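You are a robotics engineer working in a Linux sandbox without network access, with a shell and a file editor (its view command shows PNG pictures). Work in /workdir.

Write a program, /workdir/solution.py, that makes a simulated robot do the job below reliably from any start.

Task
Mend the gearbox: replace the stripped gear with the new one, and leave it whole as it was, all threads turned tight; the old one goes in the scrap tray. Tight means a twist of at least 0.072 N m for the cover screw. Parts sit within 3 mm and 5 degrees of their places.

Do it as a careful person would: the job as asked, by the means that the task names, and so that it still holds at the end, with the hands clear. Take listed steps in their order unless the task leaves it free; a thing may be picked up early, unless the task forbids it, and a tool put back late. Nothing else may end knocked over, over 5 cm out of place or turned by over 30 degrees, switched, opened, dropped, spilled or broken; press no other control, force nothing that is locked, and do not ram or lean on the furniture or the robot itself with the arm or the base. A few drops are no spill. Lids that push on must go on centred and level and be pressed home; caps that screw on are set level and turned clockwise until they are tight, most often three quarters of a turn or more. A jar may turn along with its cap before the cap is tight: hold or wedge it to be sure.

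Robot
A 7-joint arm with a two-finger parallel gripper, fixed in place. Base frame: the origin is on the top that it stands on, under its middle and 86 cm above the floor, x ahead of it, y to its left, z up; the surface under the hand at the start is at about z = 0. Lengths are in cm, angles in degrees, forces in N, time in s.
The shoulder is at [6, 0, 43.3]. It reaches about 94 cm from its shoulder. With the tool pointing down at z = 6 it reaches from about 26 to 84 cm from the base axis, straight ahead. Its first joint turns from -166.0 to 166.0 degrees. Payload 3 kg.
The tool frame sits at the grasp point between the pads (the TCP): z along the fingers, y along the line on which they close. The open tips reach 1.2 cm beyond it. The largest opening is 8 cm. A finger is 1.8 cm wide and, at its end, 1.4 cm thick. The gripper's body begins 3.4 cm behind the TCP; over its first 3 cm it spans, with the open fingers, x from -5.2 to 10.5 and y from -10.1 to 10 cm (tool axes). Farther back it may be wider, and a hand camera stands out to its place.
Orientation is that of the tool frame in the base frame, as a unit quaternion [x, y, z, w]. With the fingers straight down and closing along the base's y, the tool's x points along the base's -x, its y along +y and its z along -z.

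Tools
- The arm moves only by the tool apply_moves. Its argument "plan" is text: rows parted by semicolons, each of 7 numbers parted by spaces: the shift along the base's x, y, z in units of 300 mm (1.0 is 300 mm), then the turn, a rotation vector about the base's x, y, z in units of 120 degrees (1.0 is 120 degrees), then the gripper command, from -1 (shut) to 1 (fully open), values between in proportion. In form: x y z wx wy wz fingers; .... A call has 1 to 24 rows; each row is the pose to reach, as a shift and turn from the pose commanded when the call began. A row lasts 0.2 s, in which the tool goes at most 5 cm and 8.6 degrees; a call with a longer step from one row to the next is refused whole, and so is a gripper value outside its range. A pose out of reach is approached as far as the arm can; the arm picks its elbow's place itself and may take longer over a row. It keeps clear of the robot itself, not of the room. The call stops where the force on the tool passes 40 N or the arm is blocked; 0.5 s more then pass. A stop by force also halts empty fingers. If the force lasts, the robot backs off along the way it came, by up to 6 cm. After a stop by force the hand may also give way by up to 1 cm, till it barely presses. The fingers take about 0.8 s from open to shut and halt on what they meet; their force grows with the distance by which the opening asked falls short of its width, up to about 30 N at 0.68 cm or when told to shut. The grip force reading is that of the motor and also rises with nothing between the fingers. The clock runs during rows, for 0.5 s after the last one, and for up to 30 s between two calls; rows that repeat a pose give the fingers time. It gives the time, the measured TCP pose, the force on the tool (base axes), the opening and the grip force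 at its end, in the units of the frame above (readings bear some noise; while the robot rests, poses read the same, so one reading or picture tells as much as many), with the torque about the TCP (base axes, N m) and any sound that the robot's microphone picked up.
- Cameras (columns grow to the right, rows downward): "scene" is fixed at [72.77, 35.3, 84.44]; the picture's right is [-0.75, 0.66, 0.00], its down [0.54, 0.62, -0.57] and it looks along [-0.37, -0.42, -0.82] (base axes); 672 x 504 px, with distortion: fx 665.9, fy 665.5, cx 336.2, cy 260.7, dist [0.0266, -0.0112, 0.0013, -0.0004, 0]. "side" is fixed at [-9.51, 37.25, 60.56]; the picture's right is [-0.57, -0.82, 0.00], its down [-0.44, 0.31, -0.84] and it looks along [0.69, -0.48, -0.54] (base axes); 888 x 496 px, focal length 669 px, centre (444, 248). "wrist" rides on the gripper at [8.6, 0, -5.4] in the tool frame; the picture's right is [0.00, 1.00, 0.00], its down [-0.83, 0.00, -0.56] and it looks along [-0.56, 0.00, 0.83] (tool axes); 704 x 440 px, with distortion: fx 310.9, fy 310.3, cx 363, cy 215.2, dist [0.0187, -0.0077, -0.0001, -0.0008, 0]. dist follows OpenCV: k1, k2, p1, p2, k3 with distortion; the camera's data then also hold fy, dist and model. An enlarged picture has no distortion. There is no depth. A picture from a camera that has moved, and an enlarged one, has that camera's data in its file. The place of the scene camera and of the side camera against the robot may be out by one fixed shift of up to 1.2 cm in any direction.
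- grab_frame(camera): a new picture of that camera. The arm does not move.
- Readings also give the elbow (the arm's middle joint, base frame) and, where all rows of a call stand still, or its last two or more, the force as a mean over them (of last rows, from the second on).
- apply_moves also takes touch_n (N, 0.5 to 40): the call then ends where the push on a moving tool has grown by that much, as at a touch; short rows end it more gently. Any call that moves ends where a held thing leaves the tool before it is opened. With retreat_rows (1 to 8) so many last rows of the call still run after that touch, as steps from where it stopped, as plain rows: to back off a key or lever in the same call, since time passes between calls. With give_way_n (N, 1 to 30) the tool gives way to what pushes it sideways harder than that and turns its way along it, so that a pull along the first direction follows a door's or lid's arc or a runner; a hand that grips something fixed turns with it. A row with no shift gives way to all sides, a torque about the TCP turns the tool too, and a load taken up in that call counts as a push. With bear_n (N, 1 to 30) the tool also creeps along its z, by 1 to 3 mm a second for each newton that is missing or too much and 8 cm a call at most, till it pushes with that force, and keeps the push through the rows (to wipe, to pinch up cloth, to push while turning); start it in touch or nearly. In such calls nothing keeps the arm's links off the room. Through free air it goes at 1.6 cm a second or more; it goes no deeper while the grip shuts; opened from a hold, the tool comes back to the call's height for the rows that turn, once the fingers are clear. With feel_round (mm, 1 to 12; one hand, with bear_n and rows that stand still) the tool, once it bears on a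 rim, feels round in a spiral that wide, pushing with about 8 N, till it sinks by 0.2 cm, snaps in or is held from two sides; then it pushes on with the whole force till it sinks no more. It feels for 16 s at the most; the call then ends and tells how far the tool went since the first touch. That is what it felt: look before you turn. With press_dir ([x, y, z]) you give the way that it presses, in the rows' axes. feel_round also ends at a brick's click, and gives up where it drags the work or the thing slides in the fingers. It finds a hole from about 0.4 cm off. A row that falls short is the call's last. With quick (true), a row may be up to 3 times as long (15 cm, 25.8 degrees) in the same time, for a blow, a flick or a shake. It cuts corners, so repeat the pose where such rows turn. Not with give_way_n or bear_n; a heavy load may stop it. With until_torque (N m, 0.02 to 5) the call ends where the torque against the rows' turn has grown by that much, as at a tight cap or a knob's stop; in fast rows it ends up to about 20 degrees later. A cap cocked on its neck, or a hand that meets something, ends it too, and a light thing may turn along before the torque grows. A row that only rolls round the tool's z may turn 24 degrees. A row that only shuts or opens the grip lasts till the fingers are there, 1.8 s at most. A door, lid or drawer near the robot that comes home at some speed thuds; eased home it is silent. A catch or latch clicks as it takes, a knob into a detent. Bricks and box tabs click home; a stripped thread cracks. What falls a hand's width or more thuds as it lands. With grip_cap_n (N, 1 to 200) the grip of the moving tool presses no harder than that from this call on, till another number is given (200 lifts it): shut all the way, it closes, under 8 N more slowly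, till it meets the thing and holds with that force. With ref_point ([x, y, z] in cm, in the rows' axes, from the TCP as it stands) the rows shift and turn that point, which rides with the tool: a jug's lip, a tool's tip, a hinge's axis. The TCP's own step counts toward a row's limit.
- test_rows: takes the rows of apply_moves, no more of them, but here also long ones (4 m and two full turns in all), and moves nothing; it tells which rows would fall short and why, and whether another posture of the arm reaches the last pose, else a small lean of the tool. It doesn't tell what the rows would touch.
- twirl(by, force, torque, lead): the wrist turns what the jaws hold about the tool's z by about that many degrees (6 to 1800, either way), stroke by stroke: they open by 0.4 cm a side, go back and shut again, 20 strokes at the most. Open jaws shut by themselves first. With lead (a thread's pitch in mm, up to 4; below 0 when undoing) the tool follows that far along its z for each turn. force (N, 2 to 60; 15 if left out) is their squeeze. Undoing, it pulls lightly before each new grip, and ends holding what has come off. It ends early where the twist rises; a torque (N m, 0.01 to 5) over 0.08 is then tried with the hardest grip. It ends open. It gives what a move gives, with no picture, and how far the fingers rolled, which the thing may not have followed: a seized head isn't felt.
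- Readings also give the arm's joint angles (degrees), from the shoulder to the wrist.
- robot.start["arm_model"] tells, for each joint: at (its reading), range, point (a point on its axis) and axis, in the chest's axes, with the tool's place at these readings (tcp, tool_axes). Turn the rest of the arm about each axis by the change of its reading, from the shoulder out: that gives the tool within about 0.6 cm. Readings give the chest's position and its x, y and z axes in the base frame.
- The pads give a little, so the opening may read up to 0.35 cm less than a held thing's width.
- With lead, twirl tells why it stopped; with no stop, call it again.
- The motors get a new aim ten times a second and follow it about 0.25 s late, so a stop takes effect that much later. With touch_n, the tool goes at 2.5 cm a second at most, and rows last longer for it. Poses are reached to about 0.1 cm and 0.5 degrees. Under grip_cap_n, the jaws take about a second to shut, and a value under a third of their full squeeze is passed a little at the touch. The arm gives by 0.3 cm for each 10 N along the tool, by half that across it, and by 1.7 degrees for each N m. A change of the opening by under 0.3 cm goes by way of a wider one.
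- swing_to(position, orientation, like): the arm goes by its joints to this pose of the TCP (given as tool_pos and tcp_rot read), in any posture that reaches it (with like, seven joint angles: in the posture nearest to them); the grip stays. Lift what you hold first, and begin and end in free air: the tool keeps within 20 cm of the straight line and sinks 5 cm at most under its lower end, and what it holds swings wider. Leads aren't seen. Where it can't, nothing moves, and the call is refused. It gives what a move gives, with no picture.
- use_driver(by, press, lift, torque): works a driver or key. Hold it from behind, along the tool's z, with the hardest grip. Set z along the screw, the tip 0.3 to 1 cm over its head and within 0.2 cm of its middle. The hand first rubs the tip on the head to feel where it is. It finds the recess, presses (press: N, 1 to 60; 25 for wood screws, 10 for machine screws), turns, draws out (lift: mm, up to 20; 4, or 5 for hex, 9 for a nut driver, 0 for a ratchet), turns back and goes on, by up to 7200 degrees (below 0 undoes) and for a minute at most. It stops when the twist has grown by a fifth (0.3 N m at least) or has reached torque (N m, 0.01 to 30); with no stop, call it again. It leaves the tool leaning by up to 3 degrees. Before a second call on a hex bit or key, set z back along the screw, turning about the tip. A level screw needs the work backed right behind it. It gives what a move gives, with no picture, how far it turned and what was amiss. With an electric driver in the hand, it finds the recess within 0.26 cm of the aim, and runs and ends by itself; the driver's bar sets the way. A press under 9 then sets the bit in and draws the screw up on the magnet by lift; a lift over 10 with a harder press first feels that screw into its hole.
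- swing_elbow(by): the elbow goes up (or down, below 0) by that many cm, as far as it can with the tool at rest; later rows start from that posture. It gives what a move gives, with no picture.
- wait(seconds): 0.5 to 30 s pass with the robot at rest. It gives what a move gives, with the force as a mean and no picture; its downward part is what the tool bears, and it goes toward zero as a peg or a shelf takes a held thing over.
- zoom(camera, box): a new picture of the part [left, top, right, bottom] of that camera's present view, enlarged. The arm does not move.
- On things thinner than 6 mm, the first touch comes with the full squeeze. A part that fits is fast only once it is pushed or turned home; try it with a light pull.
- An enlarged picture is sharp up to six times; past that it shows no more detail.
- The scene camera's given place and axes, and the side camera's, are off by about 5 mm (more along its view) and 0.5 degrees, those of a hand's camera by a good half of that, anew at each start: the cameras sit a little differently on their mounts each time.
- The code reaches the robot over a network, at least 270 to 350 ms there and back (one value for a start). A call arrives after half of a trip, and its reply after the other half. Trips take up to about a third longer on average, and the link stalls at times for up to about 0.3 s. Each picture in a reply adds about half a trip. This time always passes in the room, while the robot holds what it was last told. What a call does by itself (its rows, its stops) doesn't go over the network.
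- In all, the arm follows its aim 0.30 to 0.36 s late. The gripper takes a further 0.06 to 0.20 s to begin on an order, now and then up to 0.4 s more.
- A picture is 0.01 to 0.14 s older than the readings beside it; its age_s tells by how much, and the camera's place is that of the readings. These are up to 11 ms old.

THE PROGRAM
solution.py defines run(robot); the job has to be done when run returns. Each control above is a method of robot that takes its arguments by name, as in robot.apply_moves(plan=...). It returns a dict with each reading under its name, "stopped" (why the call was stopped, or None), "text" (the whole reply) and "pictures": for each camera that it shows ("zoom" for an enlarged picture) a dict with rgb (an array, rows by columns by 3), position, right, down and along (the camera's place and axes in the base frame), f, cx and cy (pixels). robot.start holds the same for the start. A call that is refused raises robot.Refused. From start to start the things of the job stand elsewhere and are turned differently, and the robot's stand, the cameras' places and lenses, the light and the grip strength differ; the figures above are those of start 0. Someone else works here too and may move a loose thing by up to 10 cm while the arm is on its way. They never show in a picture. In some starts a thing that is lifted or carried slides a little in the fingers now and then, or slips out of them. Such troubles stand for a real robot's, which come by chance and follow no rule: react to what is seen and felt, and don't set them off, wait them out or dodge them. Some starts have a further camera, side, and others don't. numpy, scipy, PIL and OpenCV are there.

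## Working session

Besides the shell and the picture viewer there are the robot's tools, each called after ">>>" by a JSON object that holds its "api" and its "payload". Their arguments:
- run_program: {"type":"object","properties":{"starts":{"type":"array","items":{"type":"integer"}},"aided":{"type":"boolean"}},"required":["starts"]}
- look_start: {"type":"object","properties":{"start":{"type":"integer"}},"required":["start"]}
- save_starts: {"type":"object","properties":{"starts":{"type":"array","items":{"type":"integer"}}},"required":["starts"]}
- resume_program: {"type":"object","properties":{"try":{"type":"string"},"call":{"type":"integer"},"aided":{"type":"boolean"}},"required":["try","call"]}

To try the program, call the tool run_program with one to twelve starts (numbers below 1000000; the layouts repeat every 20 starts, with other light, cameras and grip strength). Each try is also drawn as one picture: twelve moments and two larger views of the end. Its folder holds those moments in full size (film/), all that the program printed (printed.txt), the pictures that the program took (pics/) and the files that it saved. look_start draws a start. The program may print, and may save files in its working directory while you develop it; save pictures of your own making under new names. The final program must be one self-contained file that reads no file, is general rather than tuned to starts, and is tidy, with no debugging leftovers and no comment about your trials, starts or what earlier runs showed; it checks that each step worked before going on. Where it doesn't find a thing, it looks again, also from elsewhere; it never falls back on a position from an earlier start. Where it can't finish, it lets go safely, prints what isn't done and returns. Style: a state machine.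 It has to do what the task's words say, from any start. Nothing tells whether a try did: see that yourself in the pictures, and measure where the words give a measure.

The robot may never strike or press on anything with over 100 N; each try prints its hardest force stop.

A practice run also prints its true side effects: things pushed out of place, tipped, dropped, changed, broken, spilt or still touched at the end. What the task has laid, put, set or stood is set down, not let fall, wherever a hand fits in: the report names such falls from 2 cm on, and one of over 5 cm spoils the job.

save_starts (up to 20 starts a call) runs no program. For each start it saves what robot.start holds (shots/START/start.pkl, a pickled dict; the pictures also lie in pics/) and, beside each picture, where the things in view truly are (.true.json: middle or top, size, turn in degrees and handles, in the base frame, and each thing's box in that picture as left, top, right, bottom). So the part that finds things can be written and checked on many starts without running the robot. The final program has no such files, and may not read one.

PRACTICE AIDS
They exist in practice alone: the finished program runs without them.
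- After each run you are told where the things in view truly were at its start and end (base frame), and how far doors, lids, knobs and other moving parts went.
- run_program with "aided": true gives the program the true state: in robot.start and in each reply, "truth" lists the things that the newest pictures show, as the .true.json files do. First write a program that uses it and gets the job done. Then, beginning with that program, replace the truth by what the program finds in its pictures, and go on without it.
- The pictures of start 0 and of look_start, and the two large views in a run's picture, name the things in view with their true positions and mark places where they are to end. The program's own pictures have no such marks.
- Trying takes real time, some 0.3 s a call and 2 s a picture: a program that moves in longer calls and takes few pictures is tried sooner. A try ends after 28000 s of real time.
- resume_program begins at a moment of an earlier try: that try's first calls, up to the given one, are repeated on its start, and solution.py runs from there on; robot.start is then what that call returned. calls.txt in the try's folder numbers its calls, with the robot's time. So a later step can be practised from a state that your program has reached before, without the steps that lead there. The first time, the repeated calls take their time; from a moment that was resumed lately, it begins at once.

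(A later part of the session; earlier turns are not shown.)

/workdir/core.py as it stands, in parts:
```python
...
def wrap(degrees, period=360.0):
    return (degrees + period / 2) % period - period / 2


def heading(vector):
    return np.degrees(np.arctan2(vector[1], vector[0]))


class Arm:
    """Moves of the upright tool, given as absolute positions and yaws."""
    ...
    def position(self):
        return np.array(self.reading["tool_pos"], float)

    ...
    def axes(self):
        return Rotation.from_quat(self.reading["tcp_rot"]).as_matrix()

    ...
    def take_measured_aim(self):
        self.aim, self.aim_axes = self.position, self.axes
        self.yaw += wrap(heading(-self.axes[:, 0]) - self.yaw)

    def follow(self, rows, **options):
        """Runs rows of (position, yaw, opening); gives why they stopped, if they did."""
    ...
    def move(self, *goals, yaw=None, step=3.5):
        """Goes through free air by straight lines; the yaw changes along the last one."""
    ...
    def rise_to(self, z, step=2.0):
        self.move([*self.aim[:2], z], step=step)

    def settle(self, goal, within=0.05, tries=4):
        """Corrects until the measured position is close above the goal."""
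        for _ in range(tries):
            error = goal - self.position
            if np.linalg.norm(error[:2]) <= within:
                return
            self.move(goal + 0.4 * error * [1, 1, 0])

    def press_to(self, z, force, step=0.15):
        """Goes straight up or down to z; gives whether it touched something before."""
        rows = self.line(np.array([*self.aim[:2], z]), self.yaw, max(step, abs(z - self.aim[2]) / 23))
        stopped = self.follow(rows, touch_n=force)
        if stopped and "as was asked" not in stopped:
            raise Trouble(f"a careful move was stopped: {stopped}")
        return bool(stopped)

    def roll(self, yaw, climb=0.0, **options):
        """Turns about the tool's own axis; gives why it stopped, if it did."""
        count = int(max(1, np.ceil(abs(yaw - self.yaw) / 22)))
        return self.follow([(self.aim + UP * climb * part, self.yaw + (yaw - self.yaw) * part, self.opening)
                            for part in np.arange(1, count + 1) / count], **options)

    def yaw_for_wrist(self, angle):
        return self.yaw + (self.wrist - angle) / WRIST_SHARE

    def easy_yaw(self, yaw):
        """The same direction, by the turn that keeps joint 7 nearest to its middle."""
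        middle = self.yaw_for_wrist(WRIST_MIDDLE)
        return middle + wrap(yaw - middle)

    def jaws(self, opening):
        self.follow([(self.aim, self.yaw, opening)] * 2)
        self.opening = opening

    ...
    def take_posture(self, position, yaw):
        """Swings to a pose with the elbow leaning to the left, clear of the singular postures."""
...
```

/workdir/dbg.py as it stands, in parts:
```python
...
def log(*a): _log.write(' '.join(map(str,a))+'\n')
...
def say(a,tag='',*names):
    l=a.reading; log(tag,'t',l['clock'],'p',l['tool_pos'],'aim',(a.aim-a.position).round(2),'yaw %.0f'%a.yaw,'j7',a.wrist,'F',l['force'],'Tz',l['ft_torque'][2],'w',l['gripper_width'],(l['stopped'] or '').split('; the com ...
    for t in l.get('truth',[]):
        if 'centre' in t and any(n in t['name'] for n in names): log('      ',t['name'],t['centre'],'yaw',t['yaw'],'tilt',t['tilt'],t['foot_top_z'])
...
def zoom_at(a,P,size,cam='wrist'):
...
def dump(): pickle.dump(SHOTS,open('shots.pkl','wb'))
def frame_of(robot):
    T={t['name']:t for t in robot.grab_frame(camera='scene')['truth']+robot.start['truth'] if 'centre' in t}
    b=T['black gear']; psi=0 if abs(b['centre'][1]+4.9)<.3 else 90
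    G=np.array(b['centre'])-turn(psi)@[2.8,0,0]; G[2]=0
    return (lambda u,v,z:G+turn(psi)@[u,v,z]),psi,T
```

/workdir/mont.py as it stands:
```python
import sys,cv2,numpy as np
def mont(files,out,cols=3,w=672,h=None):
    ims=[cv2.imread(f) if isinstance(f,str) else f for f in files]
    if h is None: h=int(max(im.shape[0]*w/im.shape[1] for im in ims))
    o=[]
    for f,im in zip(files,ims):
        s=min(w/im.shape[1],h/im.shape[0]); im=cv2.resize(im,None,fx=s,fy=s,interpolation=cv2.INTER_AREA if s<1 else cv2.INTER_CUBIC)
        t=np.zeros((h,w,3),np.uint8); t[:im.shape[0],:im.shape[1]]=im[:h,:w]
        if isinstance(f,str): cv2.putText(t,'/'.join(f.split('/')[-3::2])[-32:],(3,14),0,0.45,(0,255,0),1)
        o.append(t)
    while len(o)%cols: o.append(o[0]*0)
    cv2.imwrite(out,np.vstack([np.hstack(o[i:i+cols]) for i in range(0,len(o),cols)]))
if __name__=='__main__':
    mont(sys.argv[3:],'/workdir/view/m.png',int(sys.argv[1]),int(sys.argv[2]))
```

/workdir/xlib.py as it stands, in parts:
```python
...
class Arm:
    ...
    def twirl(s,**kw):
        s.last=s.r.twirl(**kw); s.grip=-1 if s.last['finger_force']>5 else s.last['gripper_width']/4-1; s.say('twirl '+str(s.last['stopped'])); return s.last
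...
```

```bash
cd /workdir && cut -c1-260 runs/014_start0/log.txt | grep -v 'stripped\|^ t'; cat runs/014_start0/calls.txt | tail -6;  python3 mont.py 3 640 runs/014_start0/pics/*zoom.png
```

```text
left t 574.1 p [47.63, -5.11, 14.05] aim [ 0.07  0.13 -0.04] yaw -0 j7 -46.5 F [0.2, -0.1, -0.4] Tz 0.02 w 2.18  
       black gear [53.7, -4.9, 6.4] yaw 180.0 tilt 0 [5.6, 7.1]
       new gear [50.9, -4.9, 6.7] yaw -160.0 tilt 0 [5.6, 7.8]
       brass output gear [47.8, -4.9, 8.4] yaw 180.0 tilt 0 [5.6, 11.2]
       gearbox cover [73.6, -10.3, 2.7] yaw -179.0 tilt 0 [1.8, 3.6]
on cover t 590.2 p [70.64, -10.34, 3.63] aim [-0.15 -0.06  0.  ] yaw -89 j7 46.8 F [-0.3, -0.7, 0.8] Tz 0.02 w 3.36 ow 10: the force on the tool changed by as much as was asked 
       gearbox cover [73.6, -10.3, 2.7] yaw -179.0 tilt 0 [1.8, 3.6]
       cover screw [81.0, -10.2, 2.0] yaw -136.0 tilt 0 [1.2, 2.8]
       cover screw [66.2, -10.3, 2.0] yaw -145.0 tilt 0 [1.2, 2.8]
bush t 593.4 p [70.5, -10.3, 3.73] aim [-0.01 -0.07  0.  ] yaw -89 j7 46.6 F [-0.2, 0.2, -0.1] Tz -0.02 w 2.17  {'mean force': [0.12, 0.11, -0.16]}
lifted t 596.9 p [70.64, -10.43, 6.11] aim [-0.15  0.06 -0.11] yaw -89 j7 47.0 F [0.5, -0.2, -0.7] Tz 0.01 w 2.17  
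       gearbox cover [73.7, -10.4, 5.1] yaw -179.0 tilt 0 [4.2, 6.0]
       cover screw [81.1, -10.3, 4.4] yaw -136.0 tilt 0 [3.6, 5.2]
       cover screw [66.4, -10.4, 4.4] yaw -145.0 tilt 0 [3.6, 5.2]
over t 607.9 p [47.8, -4.85, 13.86] aim [-0.02 -0.05 -0.04] yaw -90 j7 35.5 F [-0.7, 0.4, -0.5] Tz 0.03 w 2.17  
       gearbox cover [50.9, -4.9, 12.8] yaw 180.0 tilt 0 [11.9, 13.8]
       cover screw [58.2, -5.0, 12.1] yaw -137.0 tilt 0 [11.3, 13.0]
       cover screw [43.5, -4.8, 12.1] yaw -146.0 tilt 0 [11.3, 13.0]
down True t 614.0 p [47.78, -4.91, 10.2] aim [0.   0.01 0.  ] yaw -90 j7 30.4 F [0.5, 0.2, -0.9] Tz 0.01 w 2.17 ow 22: the force on the tool changed by as much as was asked 
       gearbox cover [50.9, -4.9, 9.2] yaw 180.0 tilt 1 [8.2, 10.2]
       cover screw [58.2, -4.9, 8.7] yaw 172.0 tilt 0 [7.9, 9.5]
       cover screw [43.6, -4.9, 8.7] yaw -136.0 tilt 0 [7.9, 9.5]
feel t 619.8 p [47.76, -4.9, 9.92] aim [0. 0. 0.] yaw -90 j7 29.7 F [-1.0, -0.1, -0.5] Tz 0.0 w 2.17 in row 3: it sank and bears again, or is held from two sides {'mean force': [-0.63, 0.78, 2.44], 'the tool went since the first touch': [-0.08, 0.01, -0.02]}
       gearbox cover [50.9, -4.9, 8.9] yaw -180.0 tilt 0 [8.0, 9.8]
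       cover screw [58.2, -4.9, 8.7] yaw 172.0 tilt 0 [7.9, 9.5]
       cover screw [43.6, -4.9, 8.7] yaw -136.0 tilt 0 [7.9, 9.5]
319 614.0 s apply_moves
320 614.4 s zoom
321 619.8 s apply_moves
322 620.1 s zoom
323 620.8 s grab_frame
324 621.3 s zoom
```

View /workdir/view/m.png

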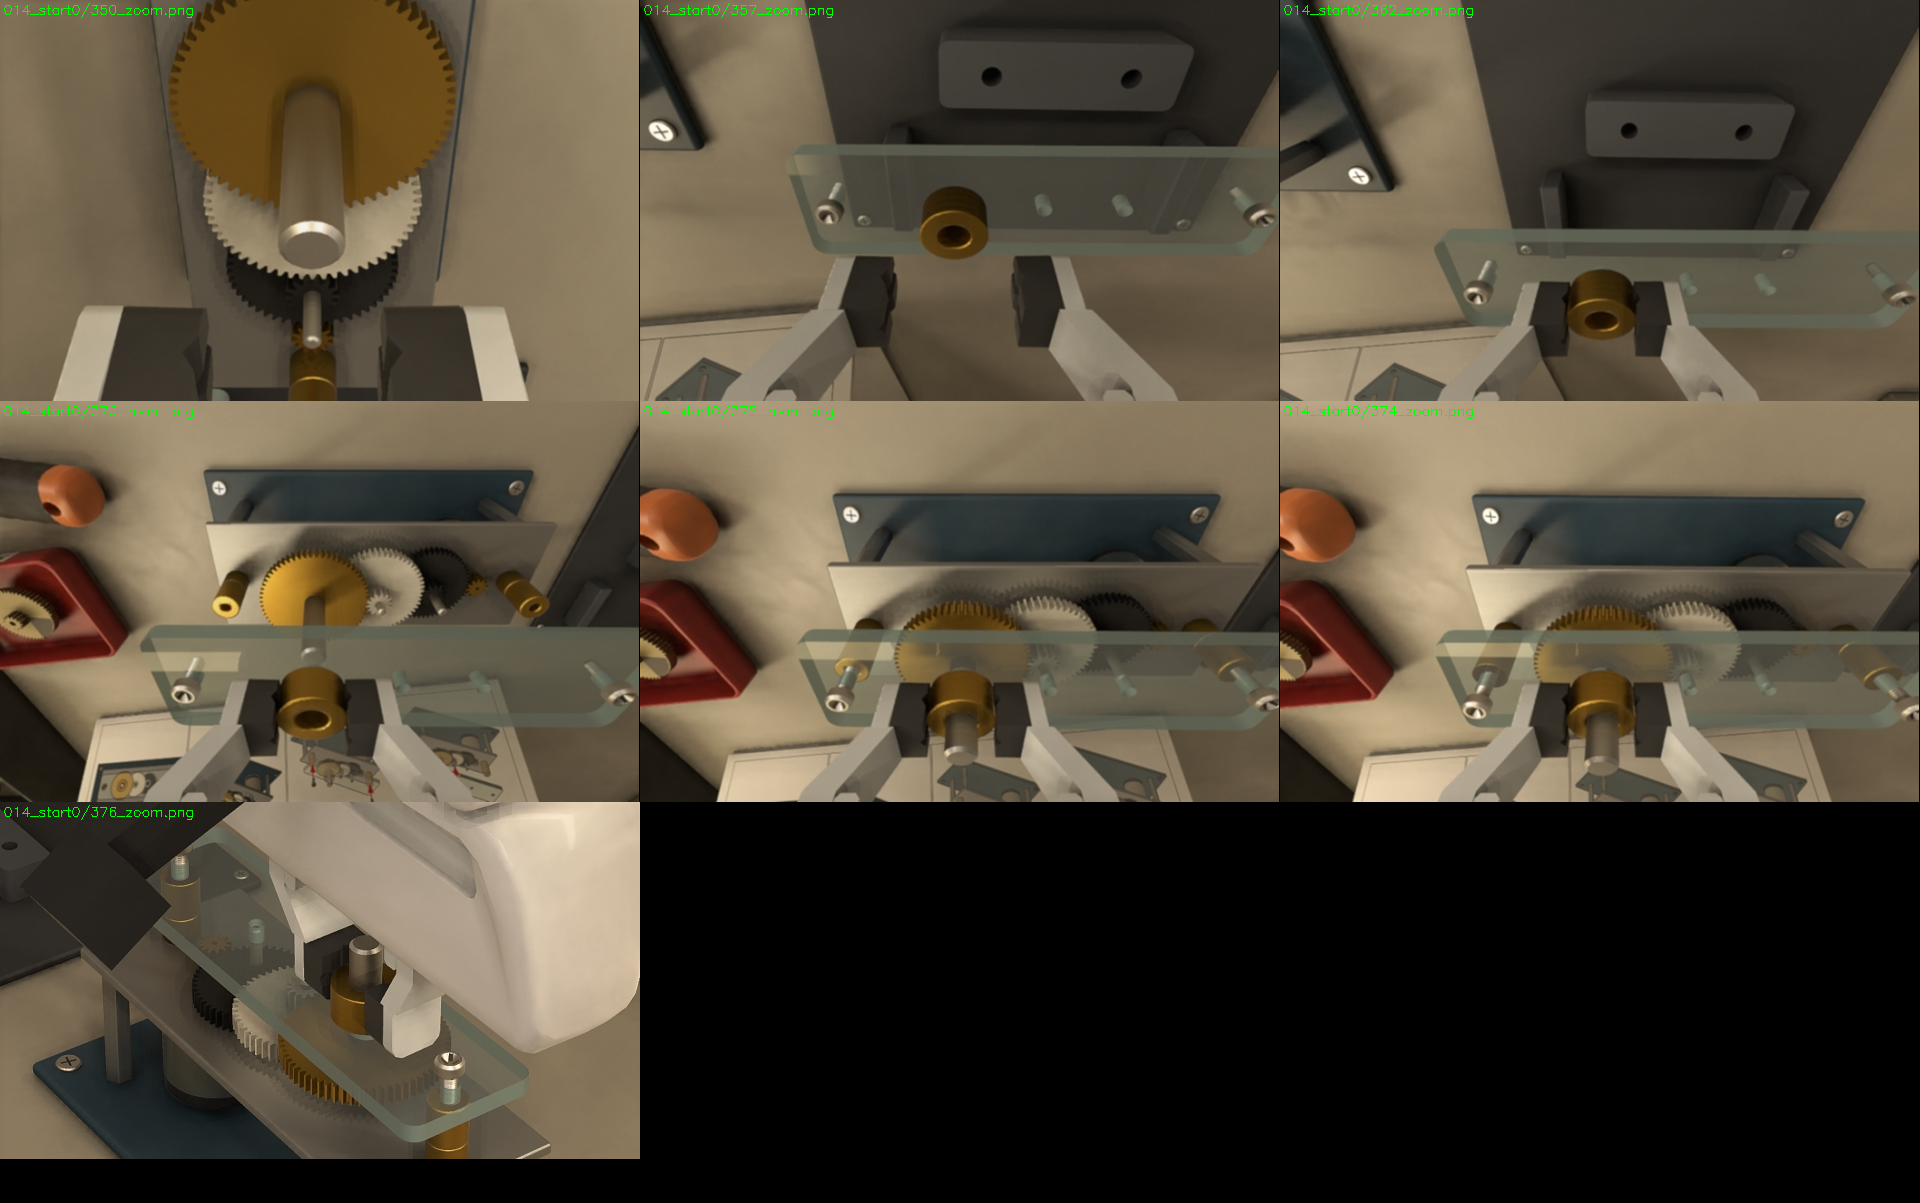

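```bash
cd /workdir
cat > e.py <<'EOF'
def run(robot):
    a=Arm(robot); W,psi,T=frame_of(robot); a.yaw=psi+wrap(a.yaw-psi); a.opening=0
    a.jaws(3.4); a.rise_to(13.2); a.move(W(7.3,0,13.2),yaw=psi); a.jaws(1.7); zoom_at(a,W(7.3,0,9),4); say(a,'over','cover')
    u=7.3; a.move(W(u,0,10.6)); tot=0
    while tot<3200:
        st=a.roll(a.yaw_for_wrist(-140)); assert not st
        a.move(W(u,0,10.25)); a.settle(W(u,0,10.25),.1); a.move(W(u,0,10.03))
        a.jaws(0); say(a,' grip'); y=a.yaw; st=a.roll(a.yaw-220,-.03,until_torque=.06); tot+=y-a.yaw; say(a,f'stroke {tot:.0f}'); zoom_at(a,W(u,0,9),4); say(a,'','cover screw')
        if st: log(a.reading['text']); break
        a.jaws(1.7); a.move(W(u,0,10.4))
    r=robot.wait(seconds=1); log(r['text'])
    dump()
EOF
cat core.py dbg.py e.py > solution.py
```

```text
(no output)
```

>>> {"api": "resume_program", "payload": {"try": "014_start0", "call": 321, "aided": true}}

```text
start 0: the program ran to its end; ended at 792 s after 88 calls; force stops 0; side effects: gb screw0 is still touched; picture: runs/015_start0/film.png
truly, at the start (base frame, cm): black gear middle [53.7, -4.9, 6.4], turned 180.0 degrees; new gear middle [69.9, -0.4, 1.5], turned 180.0 degrees; brass output gear middle [47.8, -4.9, 8.4], turned 180.0 degrees; gearbox cover middle [50.9, -4.9, 8.9], turned 180.0 degrees; cover screw middle [58.2, -4.9, 8.2], turned -180.0 degrees; cover screw middle [43.6, -4.9, 8.2], turned -180.0 degrees; stripped gear middle [50.9, -4.9, 6.7], turned 180.0 degrees; scrap tray top [25.4, -10.6, 0.4], turned -172.0 degrees; leaflet middle [46.0, -32.2, 13.3], turned -171.0 degrees; scrap tray middle [25.4, -10.6, 1.3], turned -172.0 degrees; cross screwdriver middle [24.6, -0.7, 1.5], turned 175.0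 degrees; black wall adapter middle [65.0, -55.3, 17.0], turned 180.0 degrees
truly, at the end (base frame, cm): black gear middle [53.7, -4.9, 6.4], turned 180.0 degrees; new gear middle [50.9, -4.9, 6.7], turned -160.0 degrees; brass output gear middle [47.8, -4.9, 8.4], turned 180.0 degrees; gearbox cover middle [50.9, -4.9, 8.9], turned 179.0 degrees; cover screw middle [58.2, -4.9, 8.2], turned -155.0 degrees; stripped gear middle [25.5, -10.6, 1.5], turned 50.0 degrees; scrap tray top [25.4, -10.6, 0.4], turned -172.0 degrees; leaflet middle [46.0, -32.2, 13.3], turned -171.0 degrees; cross screwdriver middle [24.6, -0.7, 1.5], turned 175.0 degrees; scrap tray middle [25.4, -10.6, 1.3], turned -172.0 degrees
```

```bash
cd /workdir && cut -c1-200 runs/015_start0/log.txt | grep -v 'stripped\|^ t\|43.6'; cat runs/015_start0/calls.txt | tail -6
```

```text
over t 639.6 p [58.19, -4.94, 13.29] aim [ 0.01  0.03 -0.07] yaw 0 j7 -40.2 F [1.5, -0.2, -0.3] Tz 0.01 w 1.74  {'mean force': [0.02, -0.14, -0.14]}
       gearbox cover [50.9, -4.9, 8.9] yaw 179.0 tilt 0 [8.0, 9.8]
       cover screw [58.2, -4.9, 8.7] yaw -142.0 tilt 0 [7.9, 9.5]
 grip t 649.1 p [58.18, -4.89, 9.94] aim [ 0.01 -0.01  0.06] yaw 115 j7 -141.8 F [0.4, 0.2, 0.3] Tz -0.01 w 0.78  {'mean force': [0.76, 0.44, 0.14]}
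stroke 220 t 652.1 p [58.18, -4.92, 9.9] aim [0.01 0.02 0.07] yaw -105 j7 55.7 F [4.3, -2.0, -0.2] Tz 0.02 w 0.77  
       cover screw [58.2, -4.9, 8.6] yaw 2.0 tilt 0 [7.8, 9.4]
 grip t 663.9 p [58.17, -4.86, 10.04] aim [ 0.02 -0.03 -0.01] yaw 126 j7 -150.0 F [0.1, -0.2, 1.5] Tz -0.02 w 0.79  {'mean force': [0.11, 0.01, 0.07]}
stroke 440 t 666.9 p [58.2, -4.94, 10.01] aim [-0.01  0.05 -0.01] yaw -94 j7 45.2 F [-1.1, 1.0, 0.0] Tz -0.01 w 0.79  
       cover screw [58.2, -4.9, 8.6] yaw 142.0 tilt 0 [7.8, 9.4]
 grip t 678.3 p [58.21, -4.92, 9.99] aim [0.01 0.03 0.03] yaw 124 j7 -148.2 F [-3.0, -1.7, 0.4] Tz 0.03 w 0.77  {'mean force': [-2.15, -1.05, 0.85]}
stroke 660 t 682.3 p [58.2, -4.9, 9.96] aim [0.02 0.01 0.03] yaw -96 j7 47.2 F [0.5, -0.2, 0.1] Tz 0.0 w 0.77  
       cover screw [58.2, -4.9, 8.5] yaw -78.0 tilt 0 [7.7, 9.3]
 grip t 694.5 p [58.16, -4.83, 10.06] aim [ 0.02 -0.05 -0.02] yaw 124 j7 -149.8 F [1.1, 1.1, 0.6] Tz -0.02 w 0.78  {'mean force': [0.99, 0.92, 0.0]}
stroke 880 t 697.6 p [58.2, -4.95, 9.99] aim [-0.02  0.07  0.02] yaw -96 j7 46.5 F [1.6, 0.2, 0.2] Tz 0.02 w 0.78  
       cover screw [58.2, -4.9, 8.5] yaw 66.0 tilt 0 [7.7, 9.3]
 grip t 708.9 p [58.23, -4.95, 10.01] aim [-0.01  0.04  0.01] yaw 124 j7 -150.5 F [-2.0, 0.2, -0.6] Tz 0.01 w 0.78  {'mean force': [-1.41, -0.53, 0.26]}
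stroke 1100 t 711.9 p [58.2, -4.84, 9.96] aim [ 0.02 -0.07  0.03] yaw -96 j7 47.2 F [-2.9, -1.9, -1.3] Tz 0.03 w 0.78  
       cover screw [58.2, -4.9, 8.4] yaw -154.0 tilt 0 [7.6, 9.2]
 grip t 723.9 p [58.2, -4.92, 9.89] aim [-0.01  0.    0.12] yaw 124 j7 -151.3 F [3.2, 1.7, -0.8] Tz 0.01 w 0.77  {'mean force': [1.47, 0.97, 0.09]}
stroke 1320 t 727.8 p [58.19, -4.88, 9.86] aim [-0.   -0.04  0.12] yaw -96 j7 46.2 F [0.5, -0.9, -3.2] Tz -0.04 w 0.77  
       cover screw [58.2, -4.9, 8.4] yaw -15.0 tilt 0 [7.6, 9.2]
 grip t 740.0 p [58.2, -4.87, 10.04] aim [ 0.01 -0.01 -0.01] yaw 124 j7 -150.7 F [-0.2, 0.1, 0.2] Tz -0.02 w 0.8  {'mean force': [-0.3, -0.17, 0.17]}
stroke 1540 t 743.0 p [58.2, -4.9, 9.97] aim [0.01 0.02 0.03] yaw -96 j7 47.1 F [3.7, -1.5, 0.3] Tz -0.03 w 0.8  
       cover screw [58.2, -4.9, 8.3] yaw 125.0 tilt 0 [7.5, 9.1]
 grip t 756.6 p [58.17, -4.85, 10.06] aim [ 0.01 -0.04 -0.03] yaw 124 j7 -151.4 F [1.8, 1.4, 0.0] Tz 0.02 w 0.78  {'mean force': [0.63, 0.6, 0.38]}
stroke 1760 t 759.6 p [58.2, -4.97, 10.02] aim [-0.02  0.08 -0.02] yaw -96 j7 46.7 F [-3.0, -1.9, 1.2] Tz 0.04 w 0.78  
       cover screw [58.2, -4.9, 8.3] yaw -96.0 tilt 0 [7.5, 9.1]
 grip t 771.6 p [58.18, -4.89, 10.05] aim [ 0.01 -0.01 -0.01] yaw 124 j7 -152.5 F [0.3, -0.3, -0.3] Tz -0.01 w 0.76  {'mean force': [-0.16, 0.12, 0.55]}
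stroke 1980 t 774.6 p [58.19, -4.92, 10.01] aim [ 0.    0.02 -0.  ] yaw -96 j7 45.9 F [-0.5, -1.1, 1.1] Tz -0.03 w 0.76  
       cover screw [58.2, -4.9, 8.2] yaw 46.0 tilt 0 [7.4, 9.0]
 grip t 786.4 p [58.23, -4.93, 10.02] aim [-0.02  0.02  0.01] yaw 124 j7 -151.9 F [-1.0, 0.7, 0.6] Tz 0.01 w 0.75  {'mean force': [-0.24, -0.27, 0.16]}
stroke 2194 t 789.6 p [58.19, -4.87, 9.99] aim [0. 0. 0.] yaw -90 j7 40.9 F [0.0, 0.5, 0.4] Tz -0.03 w 0.74 stopped in row 10: the torque grew by the amount asked 
       cover screw [58.2, -4.9, 8.2] yaw -155.0 tilt 0 [7.4, 9.0]
clock: 789.6
tool_pos: [58.19, -4.87, 9.99]
tcp_rot: [0.71, 0.704, 0.001, 0.001]
force: [0.0, 0.5, 0.4]
ft_torque: [-0.01, -0.02, -0.03]
gripper_width: 0.74
finger_force: 29.7
joint angles: [48.5, 51.7, -48.3, 123.3, 68.7, 39.0, 40.9]
elbow: [29.49, 17.07, 58.54]
joints allow a turn about the tool's z of: [80.0, -340.0]
chest position: [0.0, -0.0, 43.31]
chest axes: [[1.0, 0.0, 0.0], [0.0, 1.0, 0.0], [0.0, 0.0, 1.0]]
stopped in row 10: the torque grew by the amount asked; the commanded pose is now the measured one
clock: 792.1
tool_pos: [58.19, -4.87, 9.99]
tcp_rot: [0.71, 0.704, 0.001, 0.001]
force: [-0.3, -0.1, 0.6]
mean force: [-0.2, 0.0, 0.12]
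ft_torque: [0.0, -0.03, -0.02]
gripper_width: 0.74
finger_force: 29.9
joint angles: [48.5, 51.7, -48.3, 123.3, 68.7, 39.0, 40.9]
elbow: [29.49, 17.07, 58.54]
chest position: [0.0, -0.0, 43.31]
chest axes: [[1.0, 0.0, 0.0], [0.0, 1.0, 0.0], [0.0, 0.0, 1.0]]
404 783.0 s apply_moves
405 784.5 s apply_moves
406 786.4 s apply_moves
407 789.6 s apply_moves
408 790.0 s zoom
409 792.1 s wait
```

```bash
cd /workdir
cat > e.py <<'EOF'
def run(robot):
    a=Arm(robot); W,psi,T=frame_of(robot); a.yaw=psi+wrap(a.yaw-psi); a.opening=0
    u=7.3
    a.jaws(1.7); a.move(W(u,0,10.4)); a.roll(a.yaw_for_wrist(-120)); a.move(W(u,0,10.25)); a.settle(W(u,0,10.25),.1); a.move(W(u,0,10.0))
    def tq():
        v=[]
        for k in range(5): a.follow([(a.aim,a.yaw,a.opening)]); v.append(a.reading['ft_torque'][2])
        return np.round(v,3),round(float(np.mean(v)),3)
    log('free',tq()); a.jaws(0); log('grip',tq())
    for k in range(16):
        a.roll(a.yaw-(6 if k<10 else 15)); say(a,f'roll {k}'); log('    ',tq(),heading(-a.axes[:,0]))
        t=[x for x in robot.zoom(camera='wrist',box=[300,280,440,368])['truth'] if x['name']=='cover screw']; log('    ',[(x['centre'],x['yaw']) for x in t])
EOF
cat core.py dbg.py e.py > solution.py
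```

```text
(no output)
```

>>> {"api": "resume_program", "payload": {"try": "015_start0", "call": 407, "aided": true}}

```text
start 0: the program ran to its end; ended at 942 s after 129 calls; force stops 1, the hardest at 40 N; side effects: none; picture: runs/016_start0/film.png
truly, at the start (base frame, cm): black gear middle [53.7, -4.9, 6.4], turned 180.0 degrees; new gear middle [69.9, -0.4, 1.5], turned 180.0 degrees; brass output gear middle [47.8, -4.9, 8.4], turned 180.0 degrees; gearbox cover middle [50.9, -4.9, 8.9], turned 180.0 degrees; cover screw middle [58.2, -4.9, 8.2], turned -180.0 degrees; cover screw middle [43.6, -4.9, 8.2], turned -180.0 degrees; stripped gear middle [50.9, -4.9, 6.7], turned 180.0 degrees; scrap tray top [25.4, -10.6, 0.4], turned -172.0 degrees; leaflet middle [46.0, -32.2, 13.3], turned -171.0 degrees; scrap tray middle [25.4, -10.6, 1.3], turned -172.0 degrees; cross screwdriver middle [24.6, -0.7, 1.5], turned 175.0 degrees; black wall adapter middle [65.0, -55.3, 17.0], turned 180.0 degrees
truly, at the end (base frame, cm): black gear middle [53.7, -4.9, 6.4], turned 180.0 degrees; new gear middle [50.9, -4.9, 6.7], turned -160.0 degrees; brass output gear middle [47.8, -4.9, 8.4], turned 180.0 degrees; gearbox cover middle [50.9, -4.9, 8.9], turned 179.0 degrees; cover screw middle [58.2, -4.9, 8.2], turned -166.0 degrees; cover screw middle [43.6, -4.9, 8.7], turned -143.0 degrees; stripped gear middle [25.5, -10.6, 1.5], turned 50.0 degrees; scrap tray top [25.4, -10.6, 0.4], turned -172.0 degrees; leaflet middle [46.0, -32.2, 13.3], turned -171.0 degrees; cross screwdriver middle [24.6, -0.7, 1.5], turned 175.0 degrees; scrap tray middle [25.4, -10.6, 1.3], turned -172.0 degrees
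```

```bash
cd /workdir && cut -c1-250 runs/016_start0/log.txt
```

```text
free (array([-0.02,  0.03,  0.03, -0.02,  0.01]), 0.006)
grip (array([-0.02,  0.  , -0.02, -0.01, -0.05]), -0.02)
roll 0 t 812.8 p [58.19, -4.84, 9.98] aim [-0.01 -0.05  0.  ] yaw 93 j7 -125.8 F [0.9, 0.1, 0.3] Tz -0.03 w 0.74  
     (array([-0.01, -0.03,  0.  , -0.01,  0.03]), -0.004) 93.24078988019467
     [([58.2, -4.9, 8.2], -154.0), ([43.6, -4.9, 8.7], -143.0)]
roll 1 t 821.0 p [58.19, -4.84, 9.97] aim [-0.01 -0.05  0.01] yaw 87 j7 -121.6 F [-0.7, 0.6, -0.1] Tz 0.06 w 0.75  
     (array([ 0.  ,  0.01, -0.01, -0.01,  0.  ]), -0.002) 87.24514131896454
     [([58.2, -4.9, 8.2], -157.0), ([43.6, -4.9, 8.7], -143.0)]
roll 2 t 829.0 p [58.2, -4.84, 9.97] aim [-0.02 -0.05  0.01] yaw 81 j7 -116.2 F [-0.3, 0.2, -0.3] Tz 0.05 w 0.75  
     (array([0.04, 0.06, 0.03, 0.02, 0.01]), 0.032) 80.99114802417643
     [([58.2, -4.9, 8.2], -161.0), ([43.6, -4.9, 8.7], -143.0)]
roll 3 t 836.9 p [58.2, -4.84, 9.97] aim [-0.02 -0.05  0.01] yaw 75 j7 -110.8 F [0.3, -0.1, 0.7] Tz 0.07 w 0.74  
     (array([ 0.03,  0.04, -0.02,  0.03,  0.04]), 0.024) 75.04631418825967
     [([58.2, -4.9, 8.2], -163.0), ([43.6, -4.9, 8.7], -143.0)]
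roll 4 t 845.2 p [58.22, -4.83, 9.97] aim [-0.04 -0.06  0.01] yaw 69 j7 -105.7 F [0.9, 0.4, 0.1] Tz 0.04 w 0.73  
     (array([0.  , 0.03, 0.06, 0.02, 0.05]), 0.032) 69.31795223808317
     [([58.2, -4.9, 8.2], -165.0), ([43.6, -4.9, 8.7], -143.0)]
roll 5 t 853.2 p [58.2, -4.86, 9.97] aim [-0.02 -0.03  0.01] yaw 63 j7 -100.2 F [-3.2, 0.9, 1.7] Tz 0.03 w 0.74  
     (array([ 0.01,  0.04,  0.  ,  0.04, -0.01]), 0.016) 62.9299500992212
     [([58.2, -4.9, 8.2], -166.0), ([43.6, -4.9, 8.7], -143.0)]
roll 6 t 861.2 p [58.2, -4.87, 9.97] aim [-0.02 -0.02  0.01] yaw 57 j7 -95.5 F [-0.1, 0.0, -0.1] Tz 0.03 w 0.74  
     (array([ 0.01,  0.04, -0.03, -0.01, -0.01]), 0.0) 57.12937415550326
     [([58.2, -4.9, 8.2], -166.0), ([43.6, -4.9, 8.7], -143.0)]
roll 7 t 869.1 p [58.2, -4.87, 9.97] aim [-0.02 -0.02  0.01] yaw 51 j7 -89.9 F [-2.5, 1.3, 0.8] Tz -0.01 w 0.74  
     (array([-0.01, -0.01, -0.02, -0.01,  0.01]), -0.008) 50.92667911274483
     [([58.2, -4.9, 8.2], -166.0), ([43.6, -4.9, 8.7], -143.0)]
roll 8 t 877.0 p [58.18, -4.9, 9.97] aim [-0.    0.01  0.01] yaw 45 j7 -84.5 F [-0.2, -0.1, -2.7] Tz 0.04 w 0.77  
     (array([ 0.01,  0.04, -0.03, -0.02,  0.  ]), 0.0) 44.92251329507124
     [([58.2, -4.9, 8.2], -166.0), ([43.6, -4.9, 8.7], -143.0)]
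roll 9 t 885.9 p [58.2, -4.88, 9.98] aim [-0.02 -0.01  0.  ] yaw 39 j7 -79.4 F [4.1, 1.4, -1.6] Tz -0.01 w 0.71  
     (array([0.04, 0.02, 0.04, 0.03, 0.03]), 0.032) 39.26144080239562
     [([58.2, -4.9, 8.2], -166.0), ([43.6, -4.9, 8.7], -143.0)]
roll 10 t 893.9 p [58.14, -4.92, 9.99] aim [ 0.04  0.03 -0.01] yaw 24 j7 -66.3 F [2.3, 2.2, -2.0] Tz 0.07 w 0.72  
     (array([0.02, 0.  , 0.01, 0.  , 0.01]), 0.008) 23.765609999544086
     [([58.2, -4.9, 8.2], -166.0), ([43.6, -4.9, 8.7], -143.0)]
roll 11 t 901.6 p [58.22, -4.99, 10.28] aim [ 0.02 -0.05  0.  ] yaw 9 j7 -51.8 F [0.0, -0.2, 0.1] Tz -0.04 w 0.01  
     (array([-0.01,  0.01,  0.  , -0.03, -0.01]), -0.008) 8.946559816680818
     [([58.2, -4.9, 8.2], -166.0), ([43.6, -4.9, 8.7], -143.0)]
roll 12 t 910.7 p [58.14, -4.96, 10.23] aim [ 0.1  -0.08  0.05] yaw -6 j7 -38.2 F [-1.4, -0.2, 3.8] Tz 0.03 w 0.01  
     (array([ 0.01,  0.01, -0.01,  0.  , -0.03]), -0.004) -6.308898371882328
     [([58.2, -4.9, 8.2], -166.0), ([43.6, -4.9, 8.7], -143.0)]
roll 13 t 918.6 p [58.19, -4.97, 10.23] aim [ 0.05 -0.07  0.05] yaw -21 j7 -24.2 F [-1.9, 1.1, 3.4] Tz -0.04 w 0.01  
     (array([-0.01, -0.02,  0.  ,  0.  ,  0.  ]), -0.006) -21.09144810325531
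     [([58.2, -4.9, 8.2], -166.0), ([43.6, -4.9, 8.7], -143.0)]
roll 14 t 926.7 p [58.16, -4.98, 10.21] aim [ 0.08 -0.06  0.07] yaw -36 j7 -10.6 F [-0.9, 0.0, 0.4] Tz 0.0 w 0.01  
     (array([ 0.02,  0.  ,  0.  , -0.05,  0.01]), -0.004) -36.21802697033584
     [([58.2, -4.9, 8.2], -166.0), ([43.6, -4.9, 8.7], -143.0)]
roll 15 t 934.8 p [58.24, -4.91, 10.23] aim [ 0.   -0.13  0.05] yaw -51 j7 3.7 F [0.6, -0.4, -0.5] Tz 0.0 w 0.01  
     (array([ 0.02, -0.02, -0.01, -0.02,  0.01]), -0.004) -51.07946563660603
     [([58.2, -4.9, 8.2], -166.0), ([43.6, -4.9, 8.7], -143.0)]
```

```bash
cd /workdir
cat > e.py <<'EOF'
def run(robot):
    a=Arm(robot); W,psi,T=frame_of(robot); a.yaw=psi+wrap(a.yaw-psi); a.opening=0
    u=7.3
    def ang():
        t=[x for x in robot.zoom(camera='wrist',box=[300,280,440,368])['truth'] if x['name']=='cover screw' and x['centre'][0]>55]; return t[0]['yaw']
    def regrip(j7):
        a.jaws(1.7); a.move(W(u,0,10.4)); a.roll(a.yaw_for_wrist(j7)); a.move(W(u,0,10.25)); a.settle(W(u,0,10.25),.1); a.press_to(9.6,3,.1); z=a.position[2]; a.rise_to(a.aim[2]+.08); a.jaws(0); log('   touch',z,'grip',a.position[2],a.width)
    def loosen():
        regrip(-40); a.roll(a.yaw+70); log('  loosened',ang())
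    def stroke(by,per,tq):
        n=int(by/per); y=a.yaw
        st=a.follow([(a.aim,a.yaw-per*k,0) for k in range(1,n+1)],until_torque=tq); say(a,f'per {per} tq {tq} turned {y-a.yaw:.0f} -> {ang()}')
    for per,tq in ((22,.08),(22,.11),(10,.09),(10,.12),(22,.15)):
        loosen(); regrip(-130); stroke(154,per,tq)
    loosen(); regrip(-100)
    r=robot.twirl(by=120,force=60,torque=.1,lead=.8); log(r['text'],ang()); a.reading=r; a.take_measured_aim()
EOF
cat core.py dbg.py e.py > solution.py
```

```text
(no output)
```

>>> {"api": "resume_program", "payload": {"try": "015_start0", "call": 407, "aided": true}}

```text
start 0: the program ran to its end; ended at 986 s after 115 calls; force stops 0; side effects: gb cover is still touched; picture: runs/017_start0/film.png
truly, at the start (base frame, cm): black gear middle [53.7, -4.9, 6.4], turned 180.0 degrees; new gear middle [69.9, -0.4, 1.5], turned 180.0 degrees; brass output gear middle [47.8, -4.9, 8.4], turned 180.0 degrees; gearbox cover middle [50.9, -4.9, 8.9], turned 180.0 degrees; cover screw middle [58.2, -4.9, 8.2], turned -180.0 degrees; cover screw middle [43.6, -4.9, 8.2], turned -180.0 degrees; stripped gear middle [50.9, -4.9, 6.7], turned 180.0 degrees; scrap tray top [25.4, -10.6, 0.4], turned -172.0 degrees; leaflet middle [46.0, -32.2, 13.3], turned -171.0 degrees; scrap tray middle [25.4, -10.6, 1.3], turned -172.0 degrees; cross screwdriver middle [24.6, -0.7, 1.5], turned 175.0 degrees; black wall adapter middle [65.0, -55.3, 17.0], turned 180.0 degrees
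truly, at the end (base frame, cm): black gear middle [53.7, -4.9, 6.4], turned 180.0 degrees; new gear middle [50.9, -4.9, 6.7], turned -160.0 degrees; brass output gear middle [47.8, -4.9, 8.4], turned 180.0 degrees; gearbox cover middle [50.9, -4.9, 8.9], turned 179.0 degrees; cover screw middle [58.2, -4.9, 8.2], turned -158.0 degrees; cover screw middle [43.6, -4.9, 8.7], turned -143.0 degrees; stripped gear middle [25.5, -10.6, 1.5], turned 50.0 degrees; scrap tray top [25.4, -10.6, 0.4], turned -172.0 degrees; leaflet middle [46.0, -32.2, 13.3], turned -171.0 degrees; cross screwdriver middle [24.6, -0.7, 1.5], turned 175.0 degrees; scrap tray middle [25.4, -10.6, 1.3], turned -172.0 degrees
```

```bash
cd /workdir && cut -c1-250 runs/017_start0/log.txt
```

```text
   touch 9.83 grip 9.83 0.81
  loosened -86.0
   touch 9.83 grip 9.94 0.75
per 22 tq 0.08 turned 108 -> -166.0 t 818.8 p [58.13, -4.88, 9.96] aim [0. 0. 0.] yaw -11 j7 -33.5 F [0.2, -0.8, -0.2] Tz -0.06 w 0.76 stopped in row 6: the torque grew by the amount asked 
   touch 9.81 grip 10.03 0.73
  loosened -145.0
   touch 9.83 grip 9.94 0.75
per 22 tq 0.11 turned 33 -> -167.0 t 846.7 p [58.2, -4.87, 9.94] aim [0. 0. 0.] yaw 66 j7 -101.9 F [-0.7, 0.1, 0.7] Tz 0.0 w 0.72 stopped in row 3: the torque grew by the amount asked 
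   touch 9.83 grip 9.94 0.73
  loosened -145.0
   touch 9.82 grip 9.94 0.76
per 10 tq 0.09 turned 20 -> -162.0 t 878.1 p [58.19, -4.85, 9.93] aim [0. 0. 0.] yaw 80 j7 -112.6 F [-0.4, 0.2, 0.0] Tz -0.04 w 0.75 stopped in row 3: the torque grew by the amount asked 
   touch 9.84 grip 9.95 0.73
  loosened -92.0
   touch 9.83 grip 9.84 0.81
per 10 tq 0.12 turned 72 -> -159.0 t 910.3 p [58.18, -4.92, 9.83] aim [0. 0. 0.] yaw 29 j7 -68.6 F [-1.5, 0.7, 2.6] Tz -0.03 w 0.8 stopped in row 9: the torque grew by the amount asked 
   touch 9.83 grip 9.95 0.74
  loosened -89.0
   touch 9.84 grip 9.93 0.73
per 22 tq 0.15 turned 154 -> -167.0 t 940.0 p [58.23, -4.94, 9.93] aim [-0.02  0.09 -0.  ] yaw -53 j7 6.6 F [-3.0, -1.9, 0.9] Tz 0.03 w 0.72  
   touch 9.84 grip 9.93 0.76
  loosened -136.0
   touch 9.84 grip 9.84 0.79
clock: 985.1
tool_pos: [58.22, -4.88, 9.84]
tcp_rot: [-0.283, 0.959, 0.0, 0.0]
force: [-0.1, -0.6, 0.6]
mean force: [-0.1, 0.09, 0.21]
ft_torque: [0.01, 0.02, 0.0]
gripper_width: 1.48
finger_force: 0.0
joint angles: [27.7, 39.7, -27.9, 125.8, 45.5, 24.8, -70.0]
elbow: [30.36, 8.65, 62.87]
chest position: [0.0, -0.0, 43.31]
chest axes: [[1.0, 0.0, 0.0], [0.0, 1.0, 0.0], [0.0, 0.0, 1.0]]
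fingers rolled: 33.0
strokes: 2
stopped: the twist at the wrist rose to the torque asked for -158.0
```

```bash
cd /workdir
grep -h finger_force -r runs/00[4-9]*/printed.txt | sort | uniq -c | head; cat > e.py <<'EOF'
def run(robot):
    a=Arm(robot); W,psi,T=frame_of(robot)
    a.rise_to(34); a.move(W(10,0,32),yaw=psi); a.take_posture(W(10,0,24),psi)
    a.jaws(1.7); a.move(W(7.3,0,14))
    def ang():
        t=[x for x in robot.zoom(camera='wrist',box=[300,280,440,368])['truth'] if x['name']=='cover screw' and np.linalg.norm(x['centre']-W(u,0,8))<2]; return t[0]['yaw'] if t else None
    def regrip(j7):
        a.jaws(1.7); a.move(W(u,0,10.4)); a.roll(a.yaw_for_wrist(j7)); a.move(W(u,0,10.25)); a.settle(W(u,0,10.25),.1); a.press_to(9.6,3,.1); z=a.position[2]; a.rise_to(a.aim[2]+.08); a.jaws(0); log('   touch',z,'grip',a.position[2],a.width,a.reading['finger_force'])
    def loosen():
        regrip(-40); a.roll(a.yaw+70); log('  loosened',ang())
    def stroke(by,per,tq):
        n=int(by/per); y=a.yaw
        st=a.follow([(a.aim,a.yaw-per*k,0) for k in range(1,n+1)],until_torque=tq); say(a,f'per {per} tq {tq} turned {y-a.yaw:.0f} -> {ang()}')
    u=7.3; a.move(W(u,0,13.2),W(u,0,10.4)); log(ang())
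    loosen(); loosen(); regrip(-130); stroke(220,22,.08); regrip(-130); stroke(66,22,.1); loosen()
    a.jaws(1.7); a.rise_to(13.2); a.roll(a.easy_yaw(psi)); u=-7.3; a.move(W(u,0,13.2),W(u,0,10.4)); log(ang())
    regrip(-100); stroke(66,22,.08); regrip(-100); stroke(66,22,.1); regrip(-100); stroke(66,22,.12); regrip(-100); stroke(66,22,.14); loosen()
    a.jaws(1.7); a.rise_to(13.2)
EOF
cat core.py dbg.py e.py > solution.py
```

```text
      1 finger_force: 0.0
      1 finger_force: 30.2
```

>>> {"api": "run_program", "payload": {"starts": [0,7,12,3], "aided": true}}

```text
start 0: the program ran to its end; ended at 171 s after 108 calls; force stops 1, the hardest at 40 N; side effects: none; picture: runs/018_start0/film.png
truly, at the start (base frame, cm): black gear middle [53.7, -4.9, 6.4], turned 180.0 degrees; new gear middle [69.9, -0.4, 1.5], turned 180.0 degrees; brass output gear middle [47.8, -4.9, 8.4], turned 180.0 degrees; gearbox cover middle [50.9, -4.9, 8.9], turned 180.0 degrees; cover screw middle [58.2, -4.9, 8.2], turned -180.0 degrees; cover screw middle [43.6, -4.9, 8.2], turned -180.0 degrees; stripped gear middle [50.9, -4.9, 6.7], turned 180.0 degrees; scrap tray top [25.4, -10.6, 0.4], turned -172.0 degrees; leaflet middle [46.0, -32.2, 13.3], turned -171.0 degrees; scrap tray middle [25.4, -10.6, 1.3], turned -172.0 degrees; cross screwdriver middle [24.6, -0.7, 1.5], turned 175.0 degrees; black wall adapter middle [65.0, -55.3, 17.0], turned 180.0 degrees
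truly, at the end (base frame, cm): black gear middle [53.7, -4.9, 6.4], turned 180.0 degrees; new gear middle [69.9, -0.4, 1.5], turned 180.0 degrees; brass output gear middle [47.8, -4.9, 8.4], turned 180.0 degrees; gearbox cover middle [50.9, -4.9, 8.9], turned 180.0 degrees; cover screw middle [58.2, -4.9, 8.2], turned -140.0 degrees; cover screw middle [43.6, -4.9, 8.2], turned -158.0 degrees; stripped gear middle [50.9, -4.9, 6.7], turned 180.0 degrees; scrap tray top [25.4, -10.6, 0.4], turned -172.0 degrees; cross screwdriver middle [24.6, -0.7, 1.5], turned 175.0 degrees; scrap tray middle [25.4, -10.6, 1.3], turned -172.0 degrees; leaflet middle [46.0, -32.2, 13.3], turned -171.0 degrees

start 7: the program ran to its end; ended at 174 s after 107 calls; force stops 0; side effects: none; picture: runs/018_start7/film.png
truly, at the start (base frame, cm): black gear middle [4.9, 58.7, 6.4], turned -90.0 degrees; new gear middle [0.4, 74.9, 1.5], turned -90.0 degrees; brass output gear middle [4.9, 52.8, 8.4], turned -90.0 degrees; gearbox cover middle [4.9, 55.9, 8.9], turned -90.0 degrees; cover screw middle [4.9, 63.2, 8.2], turned -90.0 degrees; cover screw middle [4.9, 48.6, 8.2], turned -90.0 degrees; stripped gear middle [4.9, 55.9, 6.7], turned -90.0 degrees; scrap tray top [8.0, 32.1, 0.4], turned -90.0 degrees; scrap tray middle [8.0, 32.1, 1.3], turned -90.0 degrees; leaflet middle [28.7, 51.9, 13.3], turned -92.0 degrees; cross screwdriver middle [-6.9, 34.7, 1.5], turned -113.0 degrees
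truly, at the end (base frame, cm): black gear middle [4.9, 58.7, 6.4], turned -90.0 degrees; new gear middle [0.4, 74.9, 1.5], turned -90.0 degrees; brass output gear middle [4.9, 52.8, 8.4], turned -90.0 degrees; gearbox cover middle [4.9, 55.9, 8.9], turned -90.0 degrees; cover screw middle [4.9, 63.2, 8.2], turned -73.0 degrees; cover screw middle [4.9, 48.6, 8.2], turned -74.0 degrees; stripped gear middle [4.9, 55.9, 6.7], turned -90.0 degrees; scrap tray top [8.0, 32.1, 0.4], turned -90.0 degrees; cross screwdriver middle [-6.9, 34.7, 1.5], turned -113.0 degrees; scrap tray middle [8.0, 32.1, 1.3], turned -90.0 degrees; leaflet middle [28.7, 51.9, 13.3], turned -92.0 degrees

start 12: the program ran to its end; ended at 158 s after 105 calls; force stops 0; side effects: none; picture: runs/018_start12/film.png
truly, at the start (base frame, cm): black gear middle [58.7, -4.9, 6.4], turned 180.0 degrees; new gear middle [74.9, -0.4, 1.5], turned 180.0 degrees; brass output gear middle [52.8, -4.9, 8.4], turned 180.0 degrees; gearbox cover middle [55.9, -4.9, 8.9], turned 180.0 degrees; cover screw middle [63.2, -4.9, 8.2], turned 180.0 degrees; cover screw middle [48.6, -4.9, 8.2], turned 180.0 degrees; stripped gear middle [55.9, -4.9, 6.7], turned 180.0 degrees; scrap tray top [39.3, -10.6, 0.4], turned -2.0 degrees; cross screwdriver middle [34.2, 9.2, 1.5], turned 171.0 degrees
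truly, at the end (base frame, cm): black gear middle [58.7, -4.9, 6.4], turned 180.0 degrees; new gear middle [74.9, -0.4, 1.5], turned 180.0 degrees; brass output gear middle [52.8, -4.9, 8.4], turned 180.0 degrees; gearbox cover middle [55.9, -4.9, 8.9], turned 180.0 degrees; cover screw middle [63.2, -4.9, 8.2], turned -124.0 degrees; cover screw middle [48.6, -4.9, 8.2], turned -143.0 degrees; stripped gear middle [55.9, -4.9, 6.7], turned 180.0 degrees; scrap tray top [39.3, -10.6, 0.4], turned -2.0 degrees; scrap tray middle [39.3, -10.6, 1.3], turned -2.0 degrees; cross screwdriver middle [34.2, 9.2, 1.5], turned 171.0 degrees; leaflet middle [62.9, -28.8, 13.3], turned 177.0 degrees

start 3: the program ran to its end; ended at 162 s after 106 calls; force stops 0; side effects: none; picture: runs/018_start3/film.png
truly, at the start (base frame, cm): black gear middle [48.7, -4.9, 6.4], turned 180.0 degrees; new gear middle [64.9, -0.4, 1.5], turned 180.0 degrees; brass output gear middle [42.8, -4.9, 8.4], turned 180.0 degrees; gearbox cover middle [45.9, -4.9, 8.9], turned 180.0 degrees; cover screw middle [53.2, -4.9, 8.2], turned 180.0 degrees; cover screw middle [38.6, -4.9, 8.2], turned 180.0 degrees; stripped gear middle [45.9, -4.9, 6.7], turned 180.0 degrees; scrap tray top [26.0, -7.8, 0.4], turned -180.0 degrees; leaflet middle [56.2, -30.4, 13.3], turned 177.0 degrees; scrap tray middle [26.0, -7.8, 1.3], turned -180.0 degrees; cross screwdriver middle [22.9, 2.7, 1.5], turned 170.0 degrees; black wall adapter middle [60.0, -55.3, 17.0], turned 180.0 degrees
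truly, at the end (base frame, cm): black gear middle [48.7, -4.9, 6.4], turned 180.0 degrees; new gear middle [64.9, -0.4, 1.5], turned 180.0 degrees; brass output gear middle [42.8, -4.9, 8.4], turned 180.0 degrees; gearbox cover middle [45.9, -4.9, 8.9], turned 180.0 degrees; cover screw middle [53.2, -4.9, 8.2], turned -152.0 degrees; cover screw middle [38.6, -4.9, 8.2], turned -125.0 degrees; stripped gear middle [45.9, -4.9, 6.7], turned 180.0 degrees; scrap tray top [26.0, -7.8, 0.4], turned -180.0 degrees; scrap tray middle [26.0, -7.8, 1.3], turned -180.0 degrees; cross screwdriver middle [22.9, 2.7, 1.5], turned 170.0 degrees; leaflet middle [56.2, -30.4, 13.3], turned 177.0 degrees
```

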